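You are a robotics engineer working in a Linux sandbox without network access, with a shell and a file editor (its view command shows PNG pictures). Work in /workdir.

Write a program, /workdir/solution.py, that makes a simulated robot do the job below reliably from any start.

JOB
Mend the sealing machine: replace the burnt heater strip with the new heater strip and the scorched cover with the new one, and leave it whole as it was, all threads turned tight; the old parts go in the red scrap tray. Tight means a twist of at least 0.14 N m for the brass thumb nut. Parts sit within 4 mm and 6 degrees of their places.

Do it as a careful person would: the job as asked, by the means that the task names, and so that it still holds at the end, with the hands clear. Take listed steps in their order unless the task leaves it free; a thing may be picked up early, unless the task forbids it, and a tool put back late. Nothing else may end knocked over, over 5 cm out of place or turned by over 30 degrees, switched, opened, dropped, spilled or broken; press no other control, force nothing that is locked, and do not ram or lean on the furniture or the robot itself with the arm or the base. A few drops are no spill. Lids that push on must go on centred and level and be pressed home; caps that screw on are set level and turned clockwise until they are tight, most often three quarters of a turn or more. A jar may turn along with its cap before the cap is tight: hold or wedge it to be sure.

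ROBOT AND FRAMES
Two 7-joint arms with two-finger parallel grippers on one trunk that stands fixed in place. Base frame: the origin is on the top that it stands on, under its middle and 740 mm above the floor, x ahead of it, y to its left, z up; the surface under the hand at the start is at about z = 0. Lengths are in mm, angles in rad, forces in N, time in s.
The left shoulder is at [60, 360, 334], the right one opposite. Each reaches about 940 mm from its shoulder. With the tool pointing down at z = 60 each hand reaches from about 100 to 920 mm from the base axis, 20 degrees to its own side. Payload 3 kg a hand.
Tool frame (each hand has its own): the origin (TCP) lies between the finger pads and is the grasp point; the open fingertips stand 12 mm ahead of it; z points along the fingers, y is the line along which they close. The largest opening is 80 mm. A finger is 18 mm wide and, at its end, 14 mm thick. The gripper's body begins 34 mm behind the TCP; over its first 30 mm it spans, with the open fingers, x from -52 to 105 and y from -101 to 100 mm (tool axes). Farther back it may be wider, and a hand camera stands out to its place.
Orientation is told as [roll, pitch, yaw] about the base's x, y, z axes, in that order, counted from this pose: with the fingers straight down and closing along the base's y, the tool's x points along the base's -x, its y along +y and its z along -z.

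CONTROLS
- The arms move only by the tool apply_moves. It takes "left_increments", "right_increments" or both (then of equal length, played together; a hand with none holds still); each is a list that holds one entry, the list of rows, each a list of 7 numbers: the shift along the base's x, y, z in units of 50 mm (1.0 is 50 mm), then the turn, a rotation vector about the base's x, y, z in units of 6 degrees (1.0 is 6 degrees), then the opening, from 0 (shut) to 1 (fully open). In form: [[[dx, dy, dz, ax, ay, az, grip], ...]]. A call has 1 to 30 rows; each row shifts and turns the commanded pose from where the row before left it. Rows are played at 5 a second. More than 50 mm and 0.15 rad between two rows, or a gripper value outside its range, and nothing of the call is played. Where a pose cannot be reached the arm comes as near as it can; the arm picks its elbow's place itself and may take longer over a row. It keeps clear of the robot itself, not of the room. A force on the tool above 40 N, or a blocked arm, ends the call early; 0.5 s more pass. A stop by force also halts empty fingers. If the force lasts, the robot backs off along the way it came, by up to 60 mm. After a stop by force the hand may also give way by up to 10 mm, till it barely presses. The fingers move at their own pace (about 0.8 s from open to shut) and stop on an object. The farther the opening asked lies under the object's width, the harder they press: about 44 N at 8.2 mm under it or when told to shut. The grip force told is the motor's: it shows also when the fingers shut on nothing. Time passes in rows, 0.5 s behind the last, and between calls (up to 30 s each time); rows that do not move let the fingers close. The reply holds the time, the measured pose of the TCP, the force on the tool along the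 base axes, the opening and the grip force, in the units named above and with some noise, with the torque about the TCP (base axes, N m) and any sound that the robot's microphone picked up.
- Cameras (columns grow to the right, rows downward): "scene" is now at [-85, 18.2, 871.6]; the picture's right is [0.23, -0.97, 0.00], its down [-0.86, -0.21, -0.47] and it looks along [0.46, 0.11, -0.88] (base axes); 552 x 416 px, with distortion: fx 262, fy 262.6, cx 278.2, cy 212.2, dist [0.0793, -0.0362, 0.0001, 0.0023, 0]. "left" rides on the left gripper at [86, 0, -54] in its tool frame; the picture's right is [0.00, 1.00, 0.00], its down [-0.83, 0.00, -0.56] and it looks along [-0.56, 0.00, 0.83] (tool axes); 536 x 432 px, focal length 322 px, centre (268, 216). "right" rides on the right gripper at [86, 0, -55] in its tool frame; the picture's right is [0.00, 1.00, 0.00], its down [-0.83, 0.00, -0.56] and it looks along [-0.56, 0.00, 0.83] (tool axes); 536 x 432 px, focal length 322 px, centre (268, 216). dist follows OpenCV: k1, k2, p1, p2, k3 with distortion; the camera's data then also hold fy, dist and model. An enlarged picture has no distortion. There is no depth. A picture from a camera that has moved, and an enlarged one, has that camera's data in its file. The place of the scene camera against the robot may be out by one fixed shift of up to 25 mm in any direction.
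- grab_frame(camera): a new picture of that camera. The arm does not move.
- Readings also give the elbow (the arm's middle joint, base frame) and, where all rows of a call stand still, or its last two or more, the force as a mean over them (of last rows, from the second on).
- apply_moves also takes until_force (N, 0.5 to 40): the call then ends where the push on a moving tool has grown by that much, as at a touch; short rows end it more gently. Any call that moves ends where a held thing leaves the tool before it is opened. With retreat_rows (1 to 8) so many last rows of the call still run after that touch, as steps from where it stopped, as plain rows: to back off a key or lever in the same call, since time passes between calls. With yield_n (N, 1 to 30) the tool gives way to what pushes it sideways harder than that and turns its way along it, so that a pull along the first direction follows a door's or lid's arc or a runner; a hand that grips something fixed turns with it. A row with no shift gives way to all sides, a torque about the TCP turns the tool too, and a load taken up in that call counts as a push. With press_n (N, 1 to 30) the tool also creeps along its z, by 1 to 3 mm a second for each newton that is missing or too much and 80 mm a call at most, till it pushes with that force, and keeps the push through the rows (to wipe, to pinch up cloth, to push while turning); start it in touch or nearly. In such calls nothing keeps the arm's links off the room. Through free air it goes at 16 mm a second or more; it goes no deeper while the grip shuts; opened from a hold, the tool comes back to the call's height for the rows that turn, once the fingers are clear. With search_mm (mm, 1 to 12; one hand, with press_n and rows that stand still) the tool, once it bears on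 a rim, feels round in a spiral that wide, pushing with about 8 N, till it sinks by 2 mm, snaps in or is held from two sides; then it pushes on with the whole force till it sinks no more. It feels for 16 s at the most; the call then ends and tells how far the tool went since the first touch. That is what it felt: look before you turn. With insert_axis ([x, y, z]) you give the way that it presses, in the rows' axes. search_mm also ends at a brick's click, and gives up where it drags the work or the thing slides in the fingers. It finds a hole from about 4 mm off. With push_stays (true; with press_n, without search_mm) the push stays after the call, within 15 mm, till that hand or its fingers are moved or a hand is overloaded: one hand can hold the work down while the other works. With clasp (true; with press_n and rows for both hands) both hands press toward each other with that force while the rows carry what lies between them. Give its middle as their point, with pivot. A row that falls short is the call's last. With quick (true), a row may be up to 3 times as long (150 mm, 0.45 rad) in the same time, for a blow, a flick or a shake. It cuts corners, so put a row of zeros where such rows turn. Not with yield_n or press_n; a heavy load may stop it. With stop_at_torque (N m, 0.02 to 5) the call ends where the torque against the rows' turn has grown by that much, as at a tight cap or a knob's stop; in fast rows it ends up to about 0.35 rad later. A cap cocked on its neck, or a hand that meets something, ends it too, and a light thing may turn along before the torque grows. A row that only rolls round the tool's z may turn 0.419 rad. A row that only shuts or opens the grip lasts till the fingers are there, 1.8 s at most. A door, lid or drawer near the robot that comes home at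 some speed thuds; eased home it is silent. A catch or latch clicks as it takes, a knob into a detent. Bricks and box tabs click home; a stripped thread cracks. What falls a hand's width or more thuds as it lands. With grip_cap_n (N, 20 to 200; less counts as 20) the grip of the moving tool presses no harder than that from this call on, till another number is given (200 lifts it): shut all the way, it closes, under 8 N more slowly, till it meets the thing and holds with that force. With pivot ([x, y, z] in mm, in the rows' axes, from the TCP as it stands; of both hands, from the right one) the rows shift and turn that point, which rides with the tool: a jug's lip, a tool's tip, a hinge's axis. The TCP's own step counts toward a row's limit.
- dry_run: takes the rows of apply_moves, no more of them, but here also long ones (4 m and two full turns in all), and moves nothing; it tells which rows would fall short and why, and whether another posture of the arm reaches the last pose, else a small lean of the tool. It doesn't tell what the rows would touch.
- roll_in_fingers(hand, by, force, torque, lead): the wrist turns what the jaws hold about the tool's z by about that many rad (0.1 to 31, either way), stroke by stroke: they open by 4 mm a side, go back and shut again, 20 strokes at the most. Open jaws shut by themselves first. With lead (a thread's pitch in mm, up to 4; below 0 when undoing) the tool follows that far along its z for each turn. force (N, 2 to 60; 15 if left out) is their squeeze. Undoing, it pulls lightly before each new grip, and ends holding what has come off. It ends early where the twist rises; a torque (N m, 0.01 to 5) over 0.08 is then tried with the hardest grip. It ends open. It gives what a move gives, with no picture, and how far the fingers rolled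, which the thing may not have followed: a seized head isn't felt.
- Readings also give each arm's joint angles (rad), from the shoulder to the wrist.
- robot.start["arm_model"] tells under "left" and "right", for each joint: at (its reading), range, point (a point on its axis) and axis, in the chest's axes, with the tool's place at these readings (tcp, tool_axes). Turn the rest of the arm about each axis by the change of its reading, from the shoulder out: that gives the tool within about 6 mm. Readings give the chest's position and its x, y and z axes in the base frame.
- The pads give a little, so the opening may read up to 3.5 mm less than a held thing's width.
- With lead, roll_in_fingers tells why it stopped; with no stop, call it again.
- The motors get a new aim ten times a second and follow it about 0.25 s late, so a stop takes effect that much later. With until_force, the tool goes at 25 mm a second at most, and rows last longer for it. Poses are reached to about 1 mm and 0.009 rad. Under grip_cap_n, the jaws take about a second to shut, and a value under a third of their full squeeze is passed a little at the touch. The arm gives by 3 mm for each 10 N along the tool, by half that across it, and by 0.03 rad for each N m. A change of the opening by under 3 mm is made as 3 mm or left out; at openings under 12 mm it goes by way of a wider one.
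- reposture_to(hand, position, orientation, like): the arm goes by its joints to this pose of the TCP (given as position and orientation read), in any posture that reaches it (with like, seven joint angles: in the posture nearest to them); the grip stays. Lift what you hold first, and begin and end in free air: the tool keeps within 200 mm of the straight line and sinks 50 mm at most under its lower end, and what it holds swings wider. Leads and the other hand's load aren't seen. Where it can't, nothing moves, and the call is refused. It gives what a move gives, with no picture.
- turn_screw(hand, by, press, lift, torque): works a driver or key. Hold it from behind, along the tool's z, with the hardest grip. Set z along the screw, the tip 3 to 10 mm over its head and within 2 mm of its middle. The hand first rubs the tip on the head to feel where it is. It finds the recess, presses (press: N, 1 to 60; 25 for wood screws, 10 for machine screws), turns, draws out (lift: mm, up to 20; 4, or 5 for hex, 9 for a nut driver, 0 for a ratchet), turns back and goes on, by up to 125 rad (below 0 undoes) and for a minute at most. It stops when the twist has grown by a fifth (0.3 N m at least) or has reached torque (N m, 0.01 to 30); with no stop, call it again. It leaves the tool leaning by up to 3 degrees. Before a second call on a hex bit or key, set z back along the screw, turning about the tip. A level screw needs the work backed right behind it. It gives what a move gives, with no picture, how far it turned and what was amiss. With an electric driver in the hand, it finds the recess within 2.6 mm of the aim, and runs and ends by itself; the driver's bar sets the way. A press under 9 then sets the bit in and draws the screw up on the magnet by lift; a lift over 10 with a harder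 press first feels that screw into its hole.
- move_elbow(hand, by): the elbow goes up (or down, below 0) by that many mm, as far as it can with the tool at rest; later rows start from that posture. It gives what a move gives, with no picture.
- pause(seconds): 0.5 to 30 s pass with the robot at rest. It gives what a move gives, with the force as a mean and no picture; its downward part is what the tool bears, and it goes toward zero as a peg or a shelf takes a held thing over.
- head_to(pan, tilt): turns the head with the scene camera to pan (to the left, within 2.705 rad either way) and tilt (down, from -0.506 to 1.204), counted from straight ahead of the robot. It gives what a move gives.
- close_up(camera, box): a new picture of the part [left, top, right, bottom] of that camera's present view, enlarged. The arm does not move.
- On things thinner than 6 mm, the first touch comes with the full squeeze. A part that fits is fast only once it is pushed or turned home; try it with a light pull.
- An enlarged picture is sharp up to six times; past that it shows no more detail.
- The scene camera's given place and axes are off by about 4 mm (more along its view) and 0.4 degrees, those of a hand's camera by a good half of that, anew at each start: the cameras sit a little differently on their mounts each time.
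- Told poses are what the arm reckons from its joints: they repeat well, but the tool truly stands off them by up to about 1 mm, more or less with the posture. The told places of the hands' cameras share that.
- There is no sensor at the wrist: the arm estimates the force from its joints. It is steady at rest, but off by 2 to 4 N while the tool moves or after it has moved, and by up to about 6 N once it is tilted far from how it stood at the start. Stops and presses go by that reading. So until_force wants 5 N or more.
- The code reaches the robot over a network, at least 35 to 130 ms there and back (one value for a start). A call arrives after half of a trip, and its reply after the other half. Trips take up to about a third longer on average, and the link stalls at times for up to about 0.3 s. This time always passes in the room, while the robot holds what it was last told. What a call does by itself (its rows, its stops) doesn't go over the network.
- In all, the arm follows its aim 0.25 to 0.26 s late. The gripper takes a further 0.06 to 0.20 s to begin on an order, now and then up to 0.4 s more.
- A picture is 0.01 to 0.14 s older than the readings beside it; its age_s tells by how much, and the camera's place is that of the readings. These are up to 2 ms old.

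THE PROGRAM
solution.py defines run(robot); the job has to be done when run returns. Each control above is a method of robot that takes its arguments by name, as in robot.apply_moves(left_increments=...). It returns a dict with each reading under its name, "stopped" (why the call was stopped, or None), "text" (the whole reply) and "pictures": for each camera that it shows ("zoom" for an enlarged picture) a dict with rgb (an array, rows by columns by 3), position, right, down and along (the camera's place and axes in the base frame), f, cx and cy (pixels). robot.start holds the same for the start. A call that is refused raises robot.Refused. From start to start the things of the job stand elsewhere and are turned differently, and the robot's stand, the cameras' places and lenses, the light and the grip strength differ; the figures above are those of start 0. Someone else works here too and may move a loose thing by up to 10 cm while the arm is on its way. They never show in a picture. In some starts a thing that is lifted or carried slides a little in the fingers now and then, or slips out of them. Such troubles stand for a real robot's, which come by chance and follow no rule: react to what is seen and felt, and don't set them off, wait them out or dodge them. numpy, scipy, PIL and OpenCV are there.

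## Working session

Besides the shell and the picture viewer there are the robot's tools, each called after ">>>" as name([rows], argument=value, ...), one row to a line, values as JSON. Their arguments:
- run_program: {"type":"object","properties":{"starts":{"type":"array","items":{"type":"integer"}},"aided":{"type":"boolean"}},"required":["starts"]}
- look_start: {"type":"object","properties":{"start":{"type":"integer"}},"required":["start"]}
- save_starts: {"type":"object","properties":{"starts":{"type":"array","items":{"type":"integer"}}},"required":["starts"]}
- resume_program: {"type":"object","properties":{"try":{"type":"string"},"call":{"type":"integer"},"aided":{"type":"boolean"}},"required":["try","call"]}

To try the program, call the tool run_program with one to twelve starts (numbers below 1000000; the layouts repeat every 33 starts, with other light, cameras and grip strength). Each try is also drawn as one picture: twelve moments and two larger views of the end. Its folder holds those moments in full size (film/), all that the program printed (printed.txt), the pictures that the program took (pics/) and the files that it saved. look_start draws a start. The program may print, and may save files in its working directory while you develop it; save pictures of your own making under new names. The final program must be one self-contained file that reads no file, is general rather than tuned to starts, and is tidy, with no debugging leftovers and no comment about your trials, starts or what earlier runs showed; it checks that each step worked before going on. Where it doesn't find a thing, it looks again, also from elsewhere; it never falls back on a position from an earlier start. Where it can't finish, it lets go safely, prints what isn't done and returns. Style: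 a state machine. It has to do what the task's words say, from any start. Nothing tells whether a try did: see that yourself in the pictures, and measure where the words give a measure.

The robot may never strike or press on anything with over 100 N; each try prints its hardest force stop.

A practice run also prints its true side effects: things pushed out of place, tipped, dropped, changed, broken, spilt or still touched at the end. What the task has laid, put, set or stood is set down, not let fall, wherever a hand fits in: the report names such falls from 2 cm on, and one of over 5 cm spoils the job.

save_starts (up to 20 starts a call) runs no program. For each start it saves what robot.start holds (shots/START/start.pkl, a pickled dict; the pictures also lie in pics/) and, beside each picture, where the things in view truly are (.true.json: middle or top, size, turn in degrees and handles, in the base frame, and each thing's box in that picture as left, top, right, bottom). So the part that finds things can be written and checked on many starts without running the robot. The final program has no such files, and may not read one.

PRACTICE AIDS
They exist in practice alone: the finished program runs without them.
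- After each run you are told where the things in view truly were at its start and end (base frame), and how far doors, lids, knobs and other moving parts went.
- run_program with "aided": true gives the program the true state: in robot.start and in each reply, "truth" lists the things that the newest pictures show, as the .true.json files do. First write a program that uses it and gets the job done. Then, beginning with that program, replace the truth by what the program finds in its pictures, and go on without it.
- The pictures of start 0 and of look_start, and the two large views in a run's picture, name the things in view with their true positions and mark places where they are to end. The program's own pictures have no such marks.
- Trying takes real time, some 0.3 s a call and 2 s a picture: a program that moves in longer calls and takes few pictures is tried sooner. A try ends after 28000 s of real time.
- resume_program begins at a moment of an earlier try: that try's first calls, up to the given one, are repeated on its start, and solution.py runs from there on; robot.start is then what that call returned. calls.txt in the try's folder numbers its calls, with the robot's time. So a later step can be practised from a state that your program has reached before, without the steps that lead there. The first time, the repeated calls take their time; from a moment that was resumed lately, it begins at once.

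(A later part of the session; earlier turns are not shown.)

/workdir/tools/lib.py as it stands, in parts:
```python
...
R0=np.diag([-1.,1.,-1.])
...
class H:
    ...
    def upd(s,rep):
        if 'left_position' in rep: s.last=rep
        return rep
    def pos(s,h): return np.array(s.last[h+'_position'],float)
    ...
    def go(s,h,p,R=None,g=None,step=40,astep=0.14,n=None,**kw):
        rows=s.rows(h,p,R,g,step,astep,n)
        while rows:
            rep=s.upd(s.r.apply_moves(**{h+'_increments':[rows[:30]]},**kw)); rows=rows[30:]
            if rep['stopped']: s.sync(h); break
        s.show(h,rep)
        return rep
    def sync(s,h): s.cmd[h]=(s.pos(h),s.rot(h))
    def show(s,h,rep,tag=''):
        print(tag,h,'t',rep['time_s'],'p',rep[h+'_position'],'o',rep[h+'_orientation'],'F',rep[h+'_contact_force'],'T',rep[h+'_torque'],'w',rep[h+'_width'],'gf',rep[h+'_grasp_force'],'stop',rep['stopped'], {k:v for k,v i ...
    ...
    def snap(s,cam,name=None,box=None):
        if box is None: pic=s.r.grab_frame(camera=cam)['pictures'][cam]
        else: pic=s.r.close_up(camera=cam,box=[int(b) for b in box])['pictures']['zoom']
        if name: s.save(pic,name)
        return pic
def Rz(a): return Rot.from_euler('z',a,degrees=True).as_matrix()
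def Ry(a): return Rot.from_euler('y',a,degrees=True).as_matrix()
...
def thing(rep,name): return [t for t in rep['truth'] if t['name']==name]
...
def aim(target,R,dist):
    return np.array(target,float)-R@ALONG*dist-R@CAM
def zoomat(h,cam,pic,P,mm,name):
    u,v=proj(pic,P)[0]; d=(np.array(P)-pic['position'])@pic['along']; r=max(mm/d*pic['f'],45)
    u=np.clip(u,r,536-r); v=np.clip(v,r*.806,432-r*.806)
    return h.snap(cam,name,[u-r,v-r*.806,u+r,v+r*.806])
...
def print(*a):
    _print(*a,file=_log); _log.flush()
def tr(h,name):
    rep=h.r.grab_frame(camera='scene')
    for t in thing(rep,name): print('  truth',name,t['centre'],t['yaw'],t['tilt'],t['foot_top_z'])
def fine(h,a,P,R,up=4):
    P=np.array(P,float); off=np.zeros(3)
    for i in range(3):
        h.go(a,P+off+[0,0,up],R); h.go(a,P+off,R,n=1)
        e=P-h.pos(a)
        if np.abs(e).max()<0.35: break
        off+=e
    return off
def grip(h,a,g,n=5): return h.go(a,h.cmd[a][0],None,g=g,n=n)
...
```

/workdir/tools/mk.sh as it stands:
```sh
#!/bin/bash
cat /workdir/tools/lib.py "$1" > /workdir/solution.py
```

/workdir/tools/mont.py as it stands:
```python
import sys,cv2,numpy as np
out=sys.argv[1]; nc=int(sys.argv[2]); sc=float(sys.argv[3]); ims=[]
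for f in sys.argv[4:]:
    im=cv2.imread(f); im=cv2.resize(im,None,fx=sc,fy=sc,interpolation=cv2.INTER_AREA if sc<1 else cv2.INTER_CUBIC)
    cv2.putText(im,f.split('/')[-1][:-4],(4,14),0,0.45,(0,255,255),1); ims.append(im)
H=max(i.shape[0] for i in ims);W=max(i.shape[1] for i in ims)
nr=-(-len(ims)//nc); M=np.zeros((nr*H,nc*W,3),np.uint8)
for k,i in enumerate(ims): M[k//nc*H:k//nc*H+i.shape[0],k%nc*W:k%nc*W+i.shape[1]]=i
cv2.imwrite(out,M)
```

View /workdir/pics/m.png

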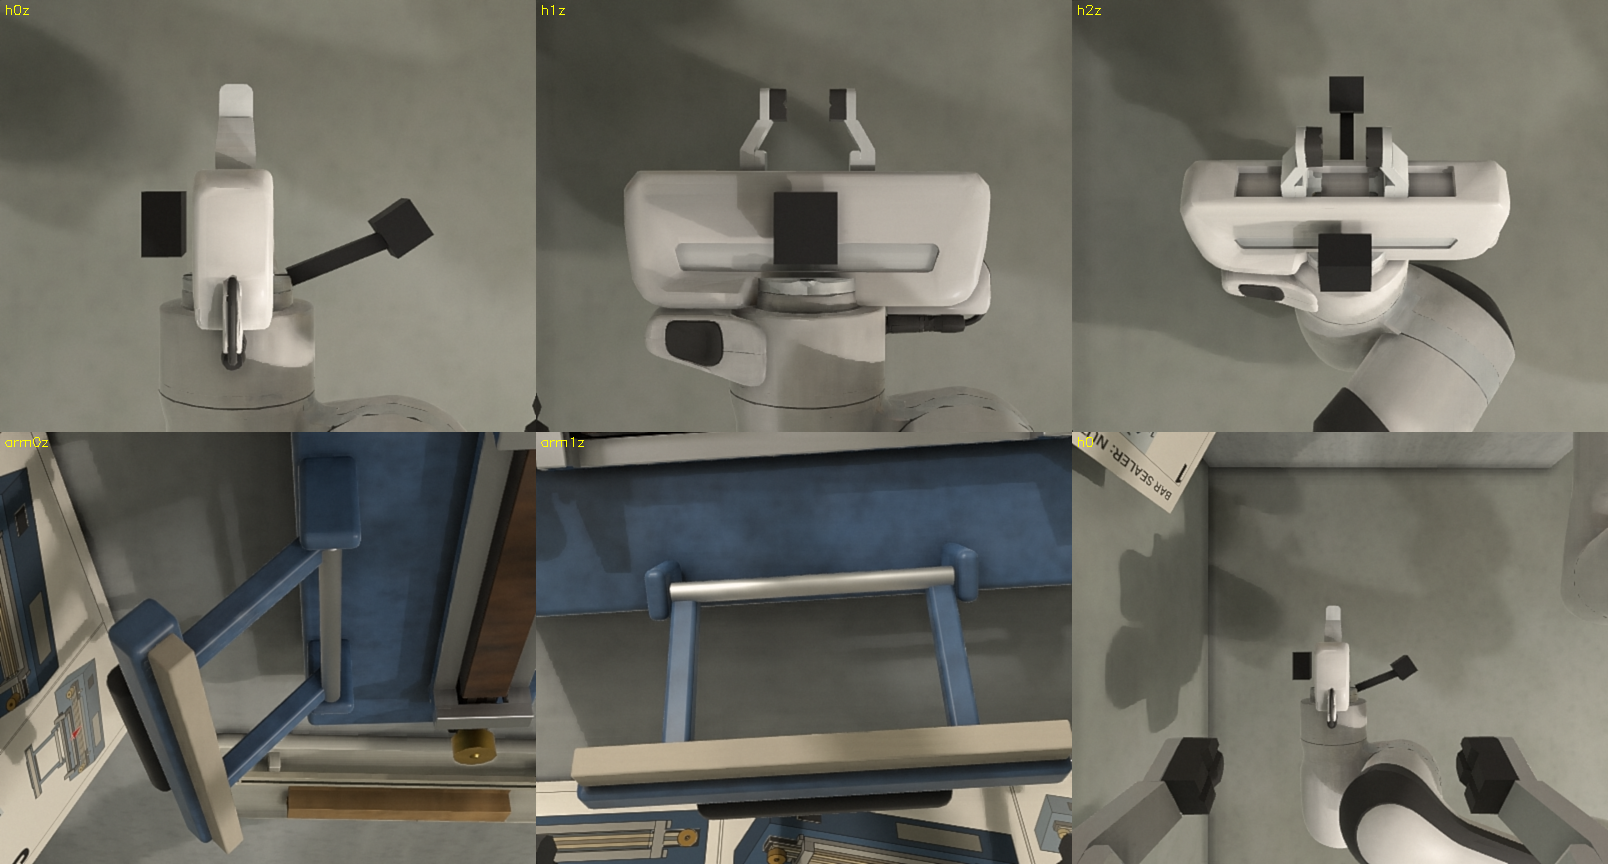

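>>> run_program(starts=[0], aided=true)

```text
start 0: the program ran to its end; ended at 164 s after 120 calls; force stops 0; side effects: none; picture: runs/012_start0/film.png
truly, at the start (base frame, mm): bar sealer middle [286.0, 144.0, 44.0], turned -87.0 degrees; new heater strip middle [255.0, 448.0, 21.0], turned -3.0 degrees; new cover middle [258.0, 510.0, 15.0], turned -3.0 degrees; clip frame middle [261.0, 142.0, 66.0], turned -87.0 degrees; brass thumb nut middle [253.0, 270.0, 74.0], turned -87.0 degrees; brass thumb nut middle [268.0, 14.0, 74.0], turned -87.0 degrees; burnt heater strip middle [261.0, 142.0, 65.0], turned -87.0 degrees; scorched cover middle [261.0, 142.0, 61.0], turned -87.0 degrees; red scrap tray top [281.0, -158.0, 6.0], turned -92.0 degrees; sealer leaflet middle [543.0, 155.0, 133.0], turned -87.0 degrees; bar sealer arm middle [382.0, 149.0, 122.0], turned to 135.0 degrees (shut 0.0, open 135.0); spares tray middle [256.0, 484.0, 9.0], turned -93.0 degrees
truly, at the end (base frame, mm): bar sealer middle [286.0, 144.0, 44.0], turned -87.0 degrees; new heater strip middle [255.0, 448.0, 21.0], turned -3.0 degrees; new cover middle [258.0, 510.0, 15.0], turned -3.0 degrees; clip frame middle [261.0, 142.0, 66.0], turned -87.0 degrees; brass thumb nut middle [268.0, 14.0, 74.0], turned -87.0 degrees; burnt heater strip middle [261.0, 142.0, 65.0], turned -87.0 degrees; scorched cover middle [261.0, 142.0, 61.0], turned -87.0 degrees; red scrap tray top [281.0, -158.0, 6.0], turned -92.0 degrees; sealer leaflet middle [543.0, 155.0, 133.0], turned -87.0 degrees; red scrap tray middle [281.0, -158.0, 12.0], turned -92.0 degrees; spares tray middle [256.0, 484.0, 9.0], turned -93.0 degrees
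truly, parts that move: bar sealer arm turns from 0 (shut) to 135 (open) degrees: 135 at the start, 135 to 135 on the way, 135 at the end
```

```bash
cd /workdir/runs/012_start0; cat log.txt
```

```text
right a mean [-0.59  0.35  0.4  -1.64 -0.45  1.01] sd [0.17 0.3  0.24 2.04 1.83 1.84] gain [-0.12 -0.18  0.02 -0.39 -0.41]
right b mean [-0.56  0.37  0.39 -1.91  1.16 -1.01] sd [0.24 0.23 0.34 2.98 2.09 1.86] gain [ 0.05 -0.04 -0.32 -0.23 -0.09]
right c mean [-0.59  0.3   0.36  0.43  0.29 -1.83] sd [0.28 0.25 0.31 2.57 1.87 1.66] gain [-0.03 -0.12 -0.11 -0.16 -0.03]
right d mean [-0.43  0.55  0.33 -1.26  0.08 -2.46] sd [0.25 0.17 0.4  1.35 3.21 2.22] gain [-0.13  0.08 -0.08 -0.35 -0.13]
right e mean [-0.3   0.44  0.41 -1.46  0.1   1.67] sd [0.19 0.11 0.39 2.36 2.41 2.34] gain [ 0.11 -0.04 -0.12 -0.05 -0.67]
right f mean [-0.36  0.71  0.47 -0.5  -0.16  1.41] sd [0.25 0.15 0.21 1.68 2.03 1.53] gain [ 0.11  0.04  0.15  0.   -0.02]
right g mean [-0.61  0.47  0.34 -1.4   0.35  0.33] sd [0.34 0.24 0.24 1.99 2.18 2.11] gain [-0.23  0.03  0.15  0.08  0.18]
left a mean [-0.21 -0.29  0.04  0.31  2.06 -0.94] sd [0.17 0.16 0.16 2.17 2.5  2.27] gain [-0.21  0.22 -0.16 -0.49 -0.  ]
left b mean [-0.45 -0.08 -0.05  0.02  1.51 -0.73] sd [0.22 0.26 0.27 1.3  2.43 2.27] gain [-0.08  0.04 -0.26 -0.47 -0.29]
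left c mean [-0.54 -0.2   0.1  -1.13  2.67 -0.46] sd [0.34 0.17 0.18 2.21 3.14 2.59] gain [-0.1   0.23  0.09 -0.29  0.08]
left d mean [-0.4   0.01  0.04 -0.07  2.49 -0.14] sd [0.28 0.21 0.31 2.12 2.86 2.36] gain [-0.13 -0.03 -0.2   0.07 -0.4 ]
left e mean [-0.35 -0.04  0.    1.61  0.82 -0.77] sd [0.07 0.4  0.21 1.19 2.31 1.74] gain [-0.04  0.27 -0.15  0.17  0.03]
left f mean [-0.39  0.12 -0.04 -0.92  2.1  -0.7 ] sd [0.19 0.27 0.3  1.85 2.19 1.76] gain [-0.13 -0.04 -0.05  0.02 -0.1 ]
left g mean [-0.33  0.1  -0.06 -1.41  1.88 -2.43] sd [0.3  0.31 0.14 2.19 1.97 2.86] gain [-0.06  0.17  0.25  0.05 -0.48]
```

```bash
cd /workdir; cat >> tools/lib.py <<'E'
def roll_rows(h,a,ang,g,step=0.41):
    n=max(1,int(np.ceil(abs(ang)/step))); p,R=h.cmd[a]; z=R[:,2].copy()
    h.cmd[a]=(p,Rot.from_rotvec(z*ang).as_matrix()@R); h.grip[a]=g
    return [[0,0,0]+list(z*ang/n/np.radians(6))+[g]]*n
def still(h,a,g,n=1):
    h.grip[a]=g; return [[0,0,0,0,0,0,g]]*n
def play(h,a,rows,**kw):
    rep=h.upd(h.r.apply_moves(**{a+'_increments':[rows]},**kw))
    if rep['stopped']: h.sync(a)
    h.show(a,rep); return rep
def j7(h,a): return h.last[a+'_joint angles'][6]
def setdown(h,a,z,R):
    p=h.cmd[a][0]; h.go(a,[p[0],p[1],z+4],R); h.go(a,[p[0],p[1],z-3],R,step=0.6,until_force=6)
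E
cat > tools/e10.py <<'E'
def run(robot):
    h=H(robot); a='right'
    T=thing(robot.start,'brass thumb nut'); N=sorted([np.array(t['centre']) for t in T],key=lambda p:p[1])
    for n in N: n[2]=0
    C=(N[0]+N[1])/2; u=(N[1]-N[0])/np.linalg.norm(N[1]-N[0]); yaw=np.degrees(np.arctan2(u[1],u[0])); v=np.array([u[1],-u[0],0])
    tray=thing(robot.start,'red scrap tray')[0]; TC=np.array(tray['top']); TC[2]=0; ty=tray['yaw']+90; tv=Rz(ty)@[0,1,0]
    Z=lambda z:np.array([0,0,z]); R=Rz(yaw)@R0
    h.go('left',[450,470,400])
    p=h.pos(a); h.go(a,[p[0],p[1],max(p[2],330)]); h.go(a,[400,-200,350]); h.snap('scene','s0')
    h.go(a,C+Z(260),R0); h.snap(a,'o0')
    h.go(a,C+Z(220),R,g=0.8); h.snap(a,'o1')
    G=C-12*u
    o=fine(h,a,G+Z(65.3),R); grip(h,a,0,2); h.snap(a,'f0')
    h.go(a,G+o+Z(72),R,step=1); h.go(a,G+o+Z(110),R,step=15); h.snap(a,'f1')
    F=np.array([C[0]-100,C[1]-120,0])
    h.go(a,F+Z(110),R); setdown(h,a,11.3,R); grip(h,a,0.8,2); tr(h,'clip frame')
    h.go(a,F+Z(100),R); h.snap(a,'f2'); h.go(a,F+Z(150)+80*u,R); h.snap(a,'f3')
    h.go(a,C+Z(140),R,g=0.5); o=fine(h,a,C+Z(68),R); grip(h,a,0,2); h.snap(a,'c0')
    h.go(a,C+o+Z(80),R,step=2); h.go(a,C+o+Z(110),R)
    R2=Rz(ty)@R0
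    h.go(a,TC+30*tv+Z(110),R2); setdown(h,a,22,R2); grip(h,a,0.5,2); h.go(a,TC+30*tv+Z(130),R2); tr(h,'scorched cover')
    for k,n in enumerate(N):
        t=min(thing(robot.grab_frame(camera='scene'),'brass thumb nut'),key=lambda t:np.linalg.norm(np.array(t['centre'])[:2]-n[:2])); n=np.array(t['centre']); n[2]=0
        h.go(a,n+Z(130),R,g=0.4); h.snap(a,'n%d'%k); o=fine(h,a,n+Z(82),R)
        print('J7',j7(h,a)); play(h,a,roll_rows(h,a,1.65-j7(h,a),0.4)); print('J',h.last[a+'_joint angles'])
        for s in range(9):
            rows=still(h,a,0.19)+roll_rows(h,a,-4.71,0.19)+still(h,a,0.19)
            rep=play(h,a,rows); print('J',h.last[a+'_joint angles'])
            if s==8: break
            rep=play(h,a,still(h,a,0.38)+roll_rows(h,a,4.71,0.38)+h.rows(a,h.cmd[a][0]+Z(0.6),None,n=1))
            if s in(3,7): tr(h,'brass thumb nut')
        p=h.cmd[a][0]; h.go(a,p+Z(14),None,step=1,until_force=6)
        p=h.cmd[a][0]; h.go(a,p+Z(20),None); play(h,a,roll_rows(h,a,2.4,0.19)); h.go(a,h.cmd[a][0],R); 
        pic=h.snap(a,'nh%d'%k); zoomat(h,a,pic,h.pos(a)-Z(6),25,'nhz%d'%k); tr(h,'brass thumb nut'); tr(h,'bar sealer')
        Q=np.array([C[0]+70*k,C[1]-190,0])*0+np.array([130+60*k,-190,0]) if 0 else F+[0,150+50*k,0]
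        h.go(a,Q+Z(120),R); setdown(h,a,14,R); grip(h,a,0.5,2); h.go(a,Q+Z(80),R); h.snap(a,'nt%d'%k); h.go(a,Q+Z(130),R)
    t=thing(robot.grab_frame(camera='scene'),'burnt heater strip')[0]; C=np.array(t['centre']); C[2]=0
    h.go(a,C+Z(130),R,g=0.4); o=fine(h,a,C+Z(73),R); grip(h,a,0,2); h.snap(a,'t0')
    h.go(a,C+o+Z(93),R,step=1.5,until_force=8); h.go(a,C+o+Z(120),R); h.snap(a,'t1')
    h.go(a,TC-25*tv+Z(120),R2); setdown(h,a,18,R2); grip(h,a,0.4,2); h.go(a,TC-25*tv+Z(200),R2); h.snap(a,'t2'); tr(h,'burnt heater strip')
    h.go(a,C+Z(260),R0,g=1); h.snap(a,'o2')
    E=C-100*u+Z(62)
    for n,Rv,d in [('front',Ry(-15)@R0,170),('top',Ry(34)@R0,200),('side',Rz(90)@Ry(-20)@R0,190)]:
        h.go(a,aim(E,Rv,d)+Z(50),Rv); h.go(a,aim(E,Rv,d),Rv)
        p=h.snap(a,n); zoomat(h,a,p,E-10*u,50,n+'_z'); h.go(a,aim(E,Rv,d)+Z(80),Rv)
    h.go(a,[400,-200,350],R0); h.snap('scene','s1')
E
tools/mk.sh tools/e10.py
```

```text
(no output)
```

>>> run_program(starts=[0,3,24], aided=true)

```text
start 0: the program ran to its end; ended at 260 s after 168 calls; force stops 4, the hardest at 40 N; side effects: none; picture: runs/013_start0/film.png
truly, at the start (base frame, mm): bar sealer middle [286.0, 144.0, 44.0], turned -87.0 degrees; new heater strip middle [255.0, 448.0, 21.0], turned -3.0 degrees; new cover middle [258.0, 510.0, 15.0], turned -3.0 degrees; clip frame middle [261.0, 142.0, 66.0], turned -87.0 degrees; brass thumb nut middle [253.0, 270.0, 74.0], turned -87.0 degrees; brass thumb nut middle [268.0, 14.0, 74.0], turned -87.0 degrees; burnt heater strip middle [261.0, 142.0, 65.0], turned -87.0 degrees; scorched cover middle [261.0, 142.0, 61.0], turned -87.0 degrees; red scrap tray top [281.0, -158.0, 6.0], turned -92.0 degrees; sealer leaflet middle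 [543.0, 155.0, 133.0], turned -87.0 degrees; bar sealer arm middle [382.0, 149.0, 122.0], turned to 135.0 degrees (shut 0.0, open 135.0); spares tray middle [256.0, 484.0, 9.0], turned -93.0 degrees
truly, at the end (base frame, mm): bar sealer middle [353.0, 94.0, 44.0], turned -85.0 degrees; new heater strip middle [255.0, 448.0, 21.0], turned -3.0 degrees; new cover middle [258.0, 510.0, 15.0], turned -3.0 degrees; clip frame middle [160.0, 36.0, 12.0], turned -88.0 degrees; brass thumb nut middle [318.0, 220.0, 74.0], turned -85.0 degrees; brass thumb nut middle [167.0, 165.0, 10.0], turned 26.0 degrees; burnt heater strip middle [328.0, 92.0, 65.0], turned -85.0 degrees; scorched cover middle [282.0, -120.0, 15.0], turned 175.0 degrees; red scrap tray top [281.0, -167.0, 6.0], turned -92.0 degrees; red scrap tray middle [281.0, -167.0, 12.0], turned -92.0 degrees; bar sealer arm middle [450.0, 103.0, 122.0], turned to 135.0 degrees (shut 0.0, open 135.0); spares tray middle [256.0, 484.0, 9.0], turned -93.0 degrees
truly, parts that move: bar sealer arm turns from 0 (shut) to 135 (open) degrees: 135 at the start, 135 to 135 on the way, 135 at the end

start 3: the program crashed; ended at 235 s after 135 calls; force stops 1, the hardest at 40 N; side effects: old heater is still touched; picture: runs/013_start3/film.png
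truly, at the start (base frame, mm): bar sealer middle [236.0, 151.0, 44.0], turned -87.0 degrees; new heater strip middle [295.0, 435.0, 21.0], turned -6.0 degrees; new cover middle [302.0, 496.0, 15.0], turned -6.0 degrees; clip frame middle [212.0, 149.0, 66.0], turned -87.0 degrees; brass thumb nut middle [204.0, 277.0, 74.0], turned -87.0 degrees; brass thumb nut middle [219.0, 21.0, 74.0], turned -87.0 degrees; burnt heater strip middle [212.0, 149.0, 65.0], turned -87.0 degrees; scorched cover middle [212.0, 149.0, 61.0], turned -87.0 degrees; red scrap tray top [372.0, -163.0, 6.0], turned -95.0 degrees; sealer leaflet middle [519.0, 156.0, 133.0], turned -90.0 degrees; spares tray middle [299.0, 471.0, 9.0], turned -96.0 degrees; bar sealer arm middle [333.0, 156.0, 122.0], turned to 135.0 degrees (shut 0.0, open 135.0)
truly, at the end (base frame, mm): bar sealer middle [250.0, 148.0, 44.0], turned -82.0 degrees; new heater strip middle [295.0, 435.0, 21.0], turned -6.0 degrees; new cover middle [302.0, 496.0, 15.0], turned -6.0 degrees; clip frame middle [111.0, 41.0, 12.0], turned -87.0 degrees; brass thumb nut middle [208.0, 271.0, 74.0], turned -82.0 degrees; brass thumb nut middle [118.0, 171.0, 7.0], turned 27.0 degrees; burnt heater strip middle [225.0, 145.0, 65.0], turned -82.0 degrees; scorched cover middle [378.0, -135.0, 15.0], turned 168.0 degrees; red scrap tray top [372.0, -163.0, 6.0], turned -95.0 degrees; bar sealer arm middle [346.0, 161.0, 122.0], turned to 135.0 degrees (shut 0.0, open 135.0); sealer leaflet middle [519.0, 156.0, 133.0], turned -90.0 degrees; red scrap tray middle [372.0, -163.0, 12.0], turned -95.0 degrees; spares tray middle [299.0, 471.0, 9.0], turned -96.0 degrees
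truly, parts that move: bar sealer arm turns from 0 (shut) to 135 (open) degrees: 135 at the start, 135 to 135 on the way, 135 at the end
Traceback (most recent call last):
  File "solution.py", line 128, in run
    h.go(a,C+Z(130),R,g=0.4); o=fine(h,a,C+Z(73),R); grip(h,a,0,2); h.snap(a,'t0')
                                ~~~~^^^^^^^^^^^^^^^
  File "solution.py", line 65, in fine
    h.go(a,P+off+[0,0,up],R); h.go(a,P+off,R,n=1)
                              ~~~~^^^^^^^^^^^^^^^
  File "solution.py", line 24, in go
    rep=s.upd(s.r.apply_moves(**{h+'_increments':[rows[:30]]},**kw)); rows=rows[30:]
              ~~~~~~~~~~~~~~~^^^^^^^^^^^^^^^^^^^^^^^^^^^^^^^^^^^^^^
Refused: row 1 steps farther than a row can; nothing moved

start 24: the program ran to its end; ended at 244 s after 168 calls; force stops 3, the hardest at 69 N; side effects: old cover was dropped, not set down; picture: runs/013_start24/film.png
truly, at the start (base frame, mm): bar sealer middle [225.0, 91.0, 44.0], turned -90.0 degrees; new heater strip middle [309.0, 404.0, 21.0], turned -2.0 degrees; new cover middle [312.0, 466.0, 15.0], turned -2.0 degrees; clip frame middle [200.0, 91.0, 66.0], turned -90.0 degrees; brass thumb nut middle [201.0, 219.0, 74.0], turned -90.0 degrees; brass thumb nut middle [200.0, -37.0, 74.0], turned -90.0 degrees; burnt heater strip middle [200.0, 91.0, 65.0], turned -90.0 degrees; scorched cover middle [200.0, 91.0, 61.0], turned -90.0 degrees; red scrap tray top [289.0, -214.0, 6.0], turned -90.0 degrees; sealer leaflet middle [455.0, 102.0, 133.0], turned -92.0 degrees; bar sealer arm middle [322.0, 91.0, 122.0], turned to 135.0 degrees (shut 0.0, open 135.0); spares tray middle [311.0, 440.0, 9.0], turned -92.0 degrees; red scrap tray middle [289.0, -214.0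, 12.0], turned -90.0 degrees
truly, at the end (base frame, mm): bar sealer middle [254.0, -8.0, 44.0], turned -104.0 degrees; new heater strip middle [309.0, 404.0, 21.0], turned -2.0 degrees; new cover middle [312.0, 466.0, 15.0], turned -2.0 degrees; clip frame middle [101.0, -18.0, 12.0], turned -90.0 degrees; brass thumb nut middle [260.0, 122.0, 77.0], turned 21.0 degrees; brass thumb nut middle [101.0, 120.0, 7.0], turned 23.0 degrees; burnt heater strip middle [224.0, 0.0, 65.0], turned -106.0 degrees; scorched cover middle [287.0, -204.0, 15.0], turned -180.0 degrees; red scrap tray top [288.0, -244.0, 6.0], turned -89.0 degrees; bar sealer arm middle [348.0, -31.0, 122.0], turned to 135.0 degrees (shut 0.0, open 135.0); red scrap tray middle [288.0, -244.0, 12.0], turned -89.0 degrees; sealer leaflet middle [455.0, 102.0, 133.0], turned -92.0 degrees; spares tray middle [311.0, 440.0, 9.0], turned -92.0 degrees
truly, parts that move: bar sealer arm turns from 0 (shut) to 135 (open) degrees: 135 at the start, 135 to 135 on the way, 135 at the end
```

```bash
cd /workdir/runs/013_start0; sed -e 's/{.left_mean force.*right_mean force.: /{/' -e 's/^ right //' -e 's/stop None//' -e 's/(right hand)//' log.txt | cut -c1-235 | sed -n '8,22p;31,112p'
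```

```text
t 13.4 p [261.9, 129.2, 68.5] o [-0.002, 0.005, 1.627] F [-0.1, 1.2, -0.8] T [-0.05, 0.03, -0.01] w 64.1 gf 0.1  {}
t 14.2 p [261.8, 129.3, 65.4] o [-0.002, 0.005, 1.627] F [-0.5, 0.2, -0.3] T [0.1, -0.05, 0.2] w 64.1 gf 0.0  {}
t 15.0 p [260.6, 130.1, 68.7] o [-0.002, 0.005, 1.627] F [-1.1, 0.5, -1.0] T [-0.03, -0.13, 0.1] w 64.1 gf 0.0  {}
t 15.7 p [260.7, 130.0, 65.4] o [-0.002, 0.005, 1.627] F [-0.8, 1.5, -0.3] T [-0.05, -0.05, 0.25] w 64.1 gf 0.0  {}
t 17.6 p [260.8, 130.0, 65.2] o [0.0, 0.004, 1.627] F [-1.0, 0.9, -0.4] T [0.03, -0.1, 0.19] w 45.4 gf 43.9  {[-0.94, 0.9, -0.38], 'heard': 'pop'}
t 19.6 p [261.4, 129.9, 71.2] o [0.0, 0.005, 1.625] F [-0.5, 1.0, -2.0] T [-0.02, 0.11, -0.06] w 45.4 gf 43.5  {}
t 20.8 p [261.4, 130.0, 109.7] o [0.0, 0.005, 1.626] F [0.1, 2.1, -2.5] T [-0.12, 0.0, -0.01] w 45.4 gf 43.8  {}
t 22.2 p [161.3, 21.7, 109.8] o [-0.002, 0.003, 1.626] F [-0.9, 1.8, -2.1] T [-0.1, -0.05, 0.1] w 45.4 gf 44.4  {}
t 23.5 p [161.1, 23.2, 41.8] o [-0.004, 0.007, 1.627] F [-1.4, 1.1, -2.6] T [-0.02, 0.0, 0.16] w 45.4 gf 43.4 stop stopped in row 3 : the force on the tool passed its limit at 40 N (the readings are from after the stop); the commanded 
t 25.9 p [161.3, 23.9, 39.8] o [-0.016, 0.011, 1.625] F [-2.0, 1.3, -1.4] T [-0.04, -0.32, 0.08] w 45.4 gf 44.7 stop stopped in row 10 : the force on the tool changed by as much as was asked; the commanded pose now lies on the row's li
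t 27.1 p [161.1, 23.9, 40.1] o [-0.011, 0.009, 1.627] F [-3.2, 1.9, 1.6] T [-0.09, -0.39, 0.07] w 64.4 gf 0.1  {[-3.31, 1.85, 1.27]}
  truth clip frame [160.0, 36.0, 12.0] -88.0 0 [0.0, 24.0]
t 28.1 p [160.6, 21.6, 99.7] o [0.014, -0.004, 1.624] F [-0.4, 1.0, -2.2] T [0.0, 0.08, 0.03] w 64.4 gf 0.1  {}
t 29.4 p [155.3, 101.3, 149.4] o [0.014, 0.002, 1.625] F [-1.0, -0.3, -0.9] T [0.09, -0.16, -0.04] w 64.4 gf 0.1  {}
t 30.6 p [261.9, 141.4, 139.8] o [0.017, 0.002, 1.627] F [-1.4, -0.2, 0.3] T [0.03, -0.12, 0.07] w 40.3 gf 0.0  {}
t 41.9 p [281.8, -129.0, 25.6] o [0.016, -0.005, -0.033] F [-0.9, 0.9, -0.3] T [-0.01, -0.11, 0.23] w 20.2 gf 44.3  {}
t 43.8 p [282.0, -128.9, 22.4] o [0.014, -0.003, -0.035] F [0.7, 0.3, 0.1] T [0.08, 0.09, 0.12] w 20.2 gf 44.6 stop stopped in row 7 : the force on the tool changed by as much as was asked; the commanded pose now lies on the row's line
t 45.2 p [281.9, -129.0, 22.3] o [0.014, -0.003, -0.035] F [0.7, -0.1, -0.6] T [0.15, 0.02, 0.12] w 40.3 gf 0.1  {[0.63, 0.0, -0.47]}
t 46.3 p [281.8, -128.3, 129.7] o [-0.001, -0.004, -0.033] F [0.2, 0.7, -1.4] T [0.07, 0.17, 0.09] w 40.3 gf 0.0  {}
  truth scorched cover [281.0, -129.0, 15.0] 178.0 0 [6.0, 24.0]
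t 49.4 p [267.5, 14.0, 130.5] o [-0.005, 0.003, 1.63] F [-1.1, -0.7, -0.6] T [0.01, -0.14, 0.08] w 32.4 gf 0.0  {}
t 50.4 p [267.1, 13.1, 85.9] o [-0.005, 0.003, 1.625] F [-1.5, 1.2, -0.2] T [-0.12, -0.12, 0.12] w 32.4 gf 0.1  {}
t 51.2 p [267.2, 12.8, 82.5] o [-0.005, 0.002, 1.625] F [-0.9, 1.3, -0.4] T [0.07, -0.14, 0.15] w 32.4 gf 0.1  {}
t 52.0 p [268.0, 14.4, 85.8] o [-0.005, 0.002, 1.625] F [-0.9, -1.1, 0.0] T [0.14, -0.07, 0.04] w 32.4 gf 0.2  {}
t 52.7 p [267.7, 14.1, 81.9] o [-0.005, 0.002, 1.625] F [-1.6, -1.0, -0.3] T [0.15, -0.08, 0.14] w 32.4 gf 0.1  {}
J7 -0.372
t 54.3 p [268.1, 14.6, 81.5] o [-0.004, 0.002, -0.405] F [-0.4, 0.9, 0.3] T [0.01, 0.09, 0.15] w 32.4 gf 0.0  {}
J [0.99, 0.197, 0.066, 2.627, -0.038, 0.323, 1.496]
t 58.0 p [267.6, 14.7, 82.3] o [0.002, -0.002, -1.962] F [-5.3, -3.0, 2.0] T [0.04, -0.06, 0.07] w 19.8 gf 25.3  {}
J [0.096, 0.328, 0.852, 2.59, -0.658, 0.41, -2.786]
t 62.4 p [268.4, 14.5, 82.3] o [-0.002, 0.0, -0.395] F [-0.2, 0.4, -0.1] T [0.01, -0.03, 0.11] w 31.0 gf 0.1  {}
t 66.0 p [267.0, 13.4, 82.8] o [-0.002, -0.007, -1.964] F [-7.4, -6.6, 5.4] T [-0.04, -0.06, 0.07] w 19.8 gf 22.1  {}
J [0.08, 0.326, 0.867, 2.594, -0.649, 0.417, -2.789]
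t 70.0 p [268.1, 15.3, 83.1] o [-0.003, -0.002, -0.394] F [0.5, 1.2, -1.6] T [-0.06, 0.14, 0.09] w 29.9 gf 0.0  {}
t 73.5 p [267.1, 13.7, 83.4] o [-0.003, -0.004, -1.964] F [-4.2, -2.1, -0.3] T [0.17, -0.17, 0.16] w 19.8 gf 22.4  {}
J [0.077, 0.326, 0.871, 2.594, -0.649, 0.414, -2.791]
t 77.5 p [268.4, 14.6, 83.8] o [-0.003, 0.002, -0.396] F [-0.8, -0.1, -0.2] T [0.12, -0.06, 0.14] w 29.9 gf 0.1  {}
t 81.2 p [266.8, 13.3, 84.1] o [-0.002, -0.003, -1.956] F [-6.4, -5.7, 4.9] T [0.1, 0.01, 0.1] w 19.8 gf 22.1  {}
J [0.066, 0.326, 0.88, 2.595, -0.653, 0.417, -2.796]
t 85.2 p [268.1, 14.5, 84.2] o [0.0, 0.0, -0.394] F [-0.3, 1.4, -0.7] T [-0.07, -0.05, 0.0] w 29.9 gf 0.0  {}
  truth brass thumb nut [253.0, 270.0, 74.0] -87.0 0 [67.0, 81.0]
  truth brass thumb nut [267.0, 14.0, 76.0] -90.0 0 [69.0, 83.0]
t 89.0 p [266.9, 13.6, 84.6] o [-0.005, -0.004, -1.954] F [-6.7, -4.3, 5.4] T [-0.18, 0.01, 0.17] w 19.8 gf 22.3  {}
J [0.065, 0.325, 0.883, 2.595, -0.644, 0.417, -2.805]
t 93.0 p [268.2, 15.2, 84.8] o [0.0, -0.002, -0.393] F [-1.5, 0.6, -1.3] T [0.0, -0.15, 0.1] w 29.9 gf 0.2  {}
t 96.6 p [266.9, 13.5, 85.0] o [-0.003, -0.005, -1.96] F [-5.2, -3.7, 2.7] T [-0.2, -0.01, 0.15] w 19.8 gf 21.7  {}
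J [0.068, 0.321, 0.881, 2.595, -0.637, 0.421, -2.803]
t 100.6 p [268.5, 14.8, 84.7] o [0.0, 0.002, -0.396] F [-1.2, -0.7, 0.1] T [0.13, -0.02, 0.15] w 29.9 gf 0.0  {}
t 104.1 p [266.6, 13.3, 85.4] o [-0.002, -0.007, -1.958] F [-4.1, -5.8, 3.0] T [0.05, 0.04, 0.07] w 19.8 gf 25.5  {}
J [0.072, 0.318, 0.88, 2.595, -0.632, 0.421, -2.806]
t 108.1 p [268.5, 14.5, 85.3] o [-0.002, 0.0, -0.395] F [-0.5, 0.1, 0.2] T [-0.01, -0.13, 0.02] w 31.0 gf 0.0  {}
t 112.1 p [266.6, 13.3, 86.0] o [-0.003, -0.005, -1.958] F [-5.3, -6.2, 1.1] T [0.13, -0.06, 0.18] w 19.8 gf 21.9  {}
J [0.073, 0.312, 0.88, 2.599, -0.621, 0.417, -2.817]
t 116.0 p [268.6, 15.1, 86.9] o [-0.002, -0.004, -0.393] F [-1.8, 0.2, 0.1] T [-0.02, -0.13, 0.05] w 29.9 gf 0.0  {}
  truth brass thumb nut [253.0, 270.0, 74.0] -87.0 0 [67.0, 81.0]
  truth brass thumb nut [267.0, 14.0, 79.0] -90.0 0 [72.0, 86.0]
t 119.7 p [267.1, 13.8, 86.1] o [0.0, -0.005, -1.96] F [-5.5, -4.1, 2.7] T [-0.07, -0.08, 0.18] w 19.8 gf 22.0  {}
J [0.073, 0.312, 0.88, 2.597, -0.625, 0.419, -2.81]
t 123.0 p [268.4, 15.2, 100.8] o [0.002, -0.002, -1.969] F [0.1, 1.3, -2.1] T [-0.09, -0.02, -0.04] w 19.8 gf 22.3  {}
t 124.0 p [268.1, 14.1, 120.4] o [0.002, -0.002, -1.971] F [-0.3, 0.2, -1.2] T [0.02, -0.01, -0.01] w 19.8 gf 21.7  {}
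t 125.7 p [268.2, 14.4, 120.6] o [-0.005, 0.002, 1.93] F [-1.4, -0.4, -2.2] T [0.04, -0.03, 0.16] w 19.8 gf 22.0  {}
t 126.9 p [268.0, 14.9, 120.3] o [-0.005, 0.0, 1.637] F [-0.6, -0.5, -1.4] T [0.09, -0.19, 0.09] w 19.8 gf 21.4  {}
  truth brass thumb nut [253.0, 270.0, 74.0] -87.0 0 [67.0, 81.0]
  truth brass thumb nut [269.0, 14.0, 113.0] 26.0 0 [106.0, 120.0]
  truth bar sealer [285.0, 144.0, 44.0] -87.0 0 [0.0, 88.0]
t 128.7 p [159.4, 172.2, 119.4] o [-0.005, 0.002, 1.627] F [-1.0, 0.8, -1.1] T [-0.06, -0.21, 0.31] w 19.8 gf 21.8  {}
t 130.1 p [159.1, 172.5, 31.6] o [-0.01, 0.007, 1.63] F [-2.6, 0.8, -1.1] T [-0.06, -0.26, 0.16] w 19.8 gf 21.6 stop stopped in row 3 : the force on the tool passed its limit at 40 N (the readings are from after the stop); the commande
t 131.9 p [160.0, 172.4, 31.4] o [-0.012, 0.007, 1.63] F [-0.8, 0.4, 1.4] T [0.0, -0.14, 0.33] w 19.8 gf 21.6 stop stopped in row 7 : the force on the tool changed by as much as was asked; the commanded pose now lies on the row's line,
t 133.2 p [160.0, 172.4, 31.8] o [-0.008, 0.009, 1.63] F [-1.4, -0.6, 1.6] T [0.07, -0.13, 0.22] w 40.0 gf 0.0  {[-1.3, -0.46, 1.69]}
t 134.1 p [159.9, 171.4, 79.4] o [0.007, -0.005, 1.63] F [-2.3, 1.0, 0.9] T [-0.01, -0.28, 0.12] w 40.0 gf 0.0  {}
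t 135.2 p [160.1, 171.3, 129.2] o [0.009, -0.005, 1.63] F [0.0, 0.9, 0.1] T [-0.09, 0.05, 0.07] w 40.0 gf 0.2  {}
t 136.5 p [166.8, 164.1, 129.3] o [0.009, -0.005, 1.63] F [0.3, 0.5, -0.2] T [-0.17, 0.19, 0.11] w 32.0 gf 0.0  {}
t 137.5 p [166.9, 164.5, 85.1] o [0.009, 0.0, 1.63] F [-2.1, -0.8, -1.4] T [0.08, -0.1, 0.18] w 32.0 gf 0.0  {}
t 138.3 p [166.9, 164.4, 81.9] o [0.009, -0.002, 1.628] F [-0.4, -1.2, -0.6] T [0.25, 0.01, 0.26] w 32.0 gf 0.0  {}
t 139.1 p [166.7, 165.1, 85.8] o [0.009, -0.002, 1.628] F [-1.3, 0.6, -0.8] T [0.02, 0.06, 0.09] w 32.0 gf 0.0  {}
t 139.8 p [166.8, 165.5, 81.2] o [0.01, -0.002, 1.628] F [-0.3, 0.9, -0.9] T [-0.05, 0.06, 0.27] w 32.0 gf 0.0  {}
t 140.6 p [166.7, 164.8, 86.2] o [0.008, -0.002, 1.63] F [-1.9, -0.3, 0.5] T [0.02, -0.08, 0.1] w 32.0 gf 0.0  {}
t 141.3 p [166.8, 164.8, 82.3] o [0.009, -0.002, 1.628] F [-1.6, -0.3, 1.2] T [0.12, -0.13, 0.23] w 32.0 gf 0.0  {}
J7 0.096
t 142.8 p [167.3, 164.8, 82.6] o [0.009, -0.004, 0.07] F [0.1, 1.3, -0.7] T [-0.08, 0.01, 0.04] w 32.0 gf 0.1  {}
J [1.058, 0.417, 0.288, 2.267, -0.257, 0.476, 1.48]
t 146.3 p [166.9, 164.4, 82.6] o [0.011, 0.004, -1.499] F [-0.6, 1.4, -1.2] T [-0.1, 0.03, 0.12] w 14.8 gf 0.0  {}
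J [0.295, 0.792, 1.049, 2.19, -1.051, 0.801, -2.728]
t 149.9 p [166.9, 164.5, 82.8] o [0.012, -0.002, 0.073] F [-1.4, 0.0, -2.0] T [-0.03, -0.06, 0.05] w 29.9 gf 0.1  {}
t 153.5 p [167.2, 164.5, 82.9] o [0.014, -0.002, -1.497] F [-1.0, 2.3, -2.3] T [-0.21, -0.16, 0.14] w 14.8 gf 0.0  {}
J [0.297, 0.792, 1.051, 2.187, -1.051, 0.81, -2.73]
t 157.2 p [167.0, 164.5, 83.8] o [0.014, 0.004, 0.075] F [-1.6, -0.1, -0.5] T [0.11, -0.09, 0.08] w 29.9 gf 0.0  {}
t 160.8 p [167.3, 164.4, 83.6] o [0.01, 0.002, -1.498] F [-2.5, 2.2, -1.6] T [-0.25, -0.32, 0.12] w 14.8 gf 0.1  {}
J [0.29, 0.794, 1.056, 2.189, -1.049, 0.808, -2.731]
t 164.3 p [166.6, 164.7, 84.2] o [0.011, -0.002, 0.071] F [-2.2, 0.8, -2.4] T [-0.02, -0.14, 0.06] w 29.9 gf 0.1  {}
t 167.9 p [166.8, 164.2, 84.3] o [0.01, -0.002, -1.494] F [-1.2, 0.6, -1.1] T [-0.05, -0.06, 0.0] w 14.8 gf 0.1  {}
J [0.29, 0.794, 1.059, 2.189, -1.047, 0.813, -2.735]
t 171.5 p [166.5, 165.0, 84.9] o [0.011, 0.0, 0.068] F [-2.8, 0.3, -1.4] T [0.04, -0.32, 0.1] w 29.9 gf 0.0  {}
  truth brass thumb nut [253.0, 270.0, 74.0] -87.0 0 [67.0, 81.0]
  truth brass thumb nut [167.0, 165.0, 10.0] 26.0 48 [-6.0, 25.0]
t 175.1 p [166.9, 164.7, 85.1] o [0.01, 0.0, -1.501] F [-0.7, 2.2, -0.6] T [-0.21, -0.06, 0.05] w 14.8 gf 0.1  {}
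J [0.288, 0.792, 1.059, 2.189, -1.045, 0.812, -2.73]
```

```bash
cd /workdir/runs/013_start3; sed -e 's/{.left_mean force.*right_mean force.: /{/' -e 's/^ right //' -e 's/stop None//' -e 's/(right hand)//' log.txt | cut -c1-335 | sed -n '84,112p'; cd ../013_start24; grep -n 'stopped in' log.txt | cut -c1-200; python3 ../../tools/mont.py /workdir/pics/m.png 3 0.9 ../013_start0/{o0,f1,f3,nh0,nhz0,s0}.png
```

```text
t 140.9 p [118.7, 171.5, 72.5] o [0.0, 0.002, 1.634] F [0.8, -0.9, 0.2] T [-0.03, 0.28, -0.05] w 39.9 gf 0.0  {[0.79, -0.91, 0.2]}
t 142.0 p [118.6, 170.6, 141.1] o [0.0, 0.0, 1.632] F [-0.3, -0.8, -0.3] T [0.03, -0.07, -0.14] w 39.9 gf 0.1  {}
t 143.2 p [118.3, 171.0, 191.2] o [0.0, 0.0, 1.632] F [0.9, -0.6, 0.3] T [-0.08, 0.18, -0.09] w 39.9 gf 0.0  {}
t 144.6 p [119.8, 171.5, 191.0] o [0.0, 0.002, 1.634] F [0.3, -1.3, 0.5] T [-0.01, 0.16, -0.08] w 31.7 gf 0.1  {'right hand out of reach, approached as far as the arm can': 'row 1 (row 1: the arm would meet the other arm; short by 32.0 mm and 0.0 rad)'}
t 145.7 p [119.3, 171.8, 147.1] o [0.0, 0.002, 1.632] F [0.4, -1.8, -1.1] T [0.04, 0.23, 0.03] w 31.7 gf 0.1  {}
t 146.5 p [119.4, 171.8, 143.6] o [0.0, 0.002, 1.634] F [-0.7, -1.0, -0.5] T [-0.07, 0.09, 0.0] w 31.7 gf 0.1  {}
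t 147.3 p [122.5, 174.8, 141.4] o [0.0, 0.002, 1.634] F [-0.8, -1.5, -1.0] T [-0.05, 0.16, -0.08] w 31.7 gf 0.0  {'right hand out of reach, approached as far as the arm can': 'row 1 (row 1: the arm would meet the other arm; short by 32.0 mm and 0.0 rad)'}
t 148.1 p [122.2, 175.1, 137.6] o [0.0, 0.002, 1.634] F [-0.9, -2.3, -0.5] T [0.05, 0.12, -0.06] w 31.7 gf 0.0  {}
t 148.9 p [122.4, 175.1, 137.7] o [0.0, 0.002, 1.634] F [-1.0, -2.3, -0.6] T [0.05, 0.12, -0.05] w 31.7 gf 0.1  {'right hand out of reach, approached as far as the arm can': 'row 1 (row 1: the arm would meet the other arm; short by 35.0 mm and 0.0 rad)'}
t 149.7 p [122.5, 174.8, 133.1] o [0.0, 0.002, 1.632] F [-1.4, -1.8, 0.8] T [0.04, 0.11, 0.0] w 31.7 gf 0.0  {}
J7 0.098
t 151.1 p [122.4, 175.0, 133.8] o [0.002, -0.002, 0.071] F [-3.7, 0.2, 2.5] T [-0.14, -0.25, -0.03] w 31.7 gf 0.1  {}
J [0.902, 0.335, 0.539, 2.258, -0.3, 0.611, 1.592]
t 155.1 p [122.2, 174.6, 133.4] o [-0.002, 0.0, -1.492] F [-2.0, -2.3, -1.4] T [0.27, -0.03, -0.02] w 14.9 gf 0.1  {}
J [0.499, 0.496, 0.942, 2.232, -0.632, 0.705, -2.904]
t 158.8 p [122.3, 174.7, 134.9] o [0.002, -0.002, 0.075] F [-0.6, -1.0, -0.4] T [0.03, 0.15, -0.06] w 30.7 gf 0.1  {}
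t 162.7 p [122.2, 175.2, 134.5] o [-0.002, 0.002, -1.491] F [-0.4, -1.1, 1.6] T [-0.02, 0.14, 0.0] w 14.9 gf 0.0  {}
J [0.499, 0.492, 0.942, 2.232, -0.628, 0.705, -2.908]
t 166.4 p [122.7, 174.9, 135.0] o [0.002, -0.002, 0.075] F [-0.2, -2.3, -0.5] T [0.11, 0.22, -0.25] w 30.7 gf 0.1  {}
t 170.1 p [122.4, 175.1, 135.1] o [-0.002, 0.0, -1.492] F [1.3, -2.0, 0.4] T [0.0, 0.29, -0.16] w 14.9 gf 0.1  {}
J [0.508, 0.485, 0.935, 2.232, -0.616, 0.705, -2.913]
t 173.8 p [122.4, 174.7, 135.6] o [0.0, 0.0, 0.073] F [-1.2, -1.0, -0.6] T [-0.03, 0.11, -0.06] w 30.7 gf 0.0  {}
t 177.5 p [122.9, 174.9, 135.3] o [-0.003, 0.0, -1.492] F [-1.6, -2.2, 0.8] T [0.26, -0.01, -0.03] w 14.9 gf 0.0  {}
J [0.518, 0.475, 0.922, 2.232, -0.595, 0.7, -2.929]
t 181.2 p [122.1, 175.0, 135.7] o [0.002, -0.004, 0.075] F [-1.8, -1.3, -0.9] T [0.12, 0.0, 0.0] w 30.7 gf 0.0  {}
  truth brass thumb nut [208.0, 271.0, 74.0] -82.0 0 [67.0, 81.0]
  truth brass thumb nut [118.0, 171.0, 7.0] 27.0 0 [0.0, 14.0]
t 185.1 p [122.2, 174.7, 135.6] o [0.002, 0.0, -1.496] F [-1.8, -2.8, 1.7] T [0.23, -0.17, -0.01] w 14.9 gf 0.0  {}
J [0.503, 0.485, 0.942, 2.232, -0.623, 0.709, -2.904]
125: right t 187.5 p [198.8, 217.7, 82.6] o [-0.002, 0.0, -2.794] F [-0.3, 0.2, -1.9] T [0.05, 0.02, 0.05] w 20.1 gf 19.7 stop stopped in row 9 (right hand): the arm was blocked (arm near the robot's 
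127: right t 188.8 p [198.8, 217.7, 82.6] o [-0.002, 0.0, -2.796] F [0.1, 0.2, -2.2] T [0.05, 0.01, 0.06] w 20.1 gf 20.1 stop stopped in row 4 (right hand): the force on the tool changed by as much as
129: right t 190.5 p [198.5, 217.7, 103.0] o [-0.005, 0.0, 2.869] F [-0.4, 0.3, -1.2] T [0.05, -0.14, 0.04] w 14.5 gf 0.1 stop stopped in row 2 (right hand): the held thing left the tool; the commande
135: right t 195.3 p [156.1, 198.0, 72.8] o [-0.002, 0.004, 1.564] F [-1.5, -0.6, 2.9] T [-0.06, -0.08, -0.09] w 14.3 gf 0.0 stop stopped in row 3 (right hand): the force on the tool passed its limit 
136: right t 201.5 p [148.1, 193.7, 64.6] o [0.0, 0.003, 1.566] F [-0.4, -0.1, -0.5] T [-0.01, -0.02, -0.04] w 14.5 gf 0.0 stop stopped in row 29 (right hand): the force on the tool changed by as much
141: right t 207.1 p [201.3, 90.3, 64.5] o [0.0, 0.002, 1.567] F [-1.2, 0.5, -0.9] T [-0.05, -0.09, -0.02] w 32.5 gf 0.1 stop stopped in row 2 (right hand): the force on the tool passed its limit at 6
148: right t 215.5 p [199.8, 90.9, 87.5] o [-0.002, 0.002, 1.565] F [0.5, 3.6, -0.9] T [0.04, -0.09, 0.05] w 12.8 gf 35.6 stop stopped in row 13 (right hand): the force on the tool changed by as much 
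150: right t 217.9 p [233.3, -35.0, 119.6] o [0.003, -0.005, 0.983] F [-0.1, 0.7, -0.9] T [-0.05, 0.11, 0.15] w 0.0 gf 25.3 stop stopped in row 5 (right hand): the held thing left the tool; the comman
151: right t 219.5 p [233.4, -34.6, 79.3] o [0.001, 0.0, 0.569] F [-1.0, -0.2, 0.6] T [0.06, -0.12, 0.08] w 0.0 gf 25.0 stop stopped in row 5 (right hand): the force on the tool passed its limit at 40
152: right t 220.6 p [233.3, -34.6, 79.3] o [0.002, 0.0, 0.57] F [-0.6, 0.0, 0.0] T [0.01, -0.09, -0.05] w 0.0 gf 25.5 stop stopped in row 3 (right hand): the force on the tool changed by as much as w
```

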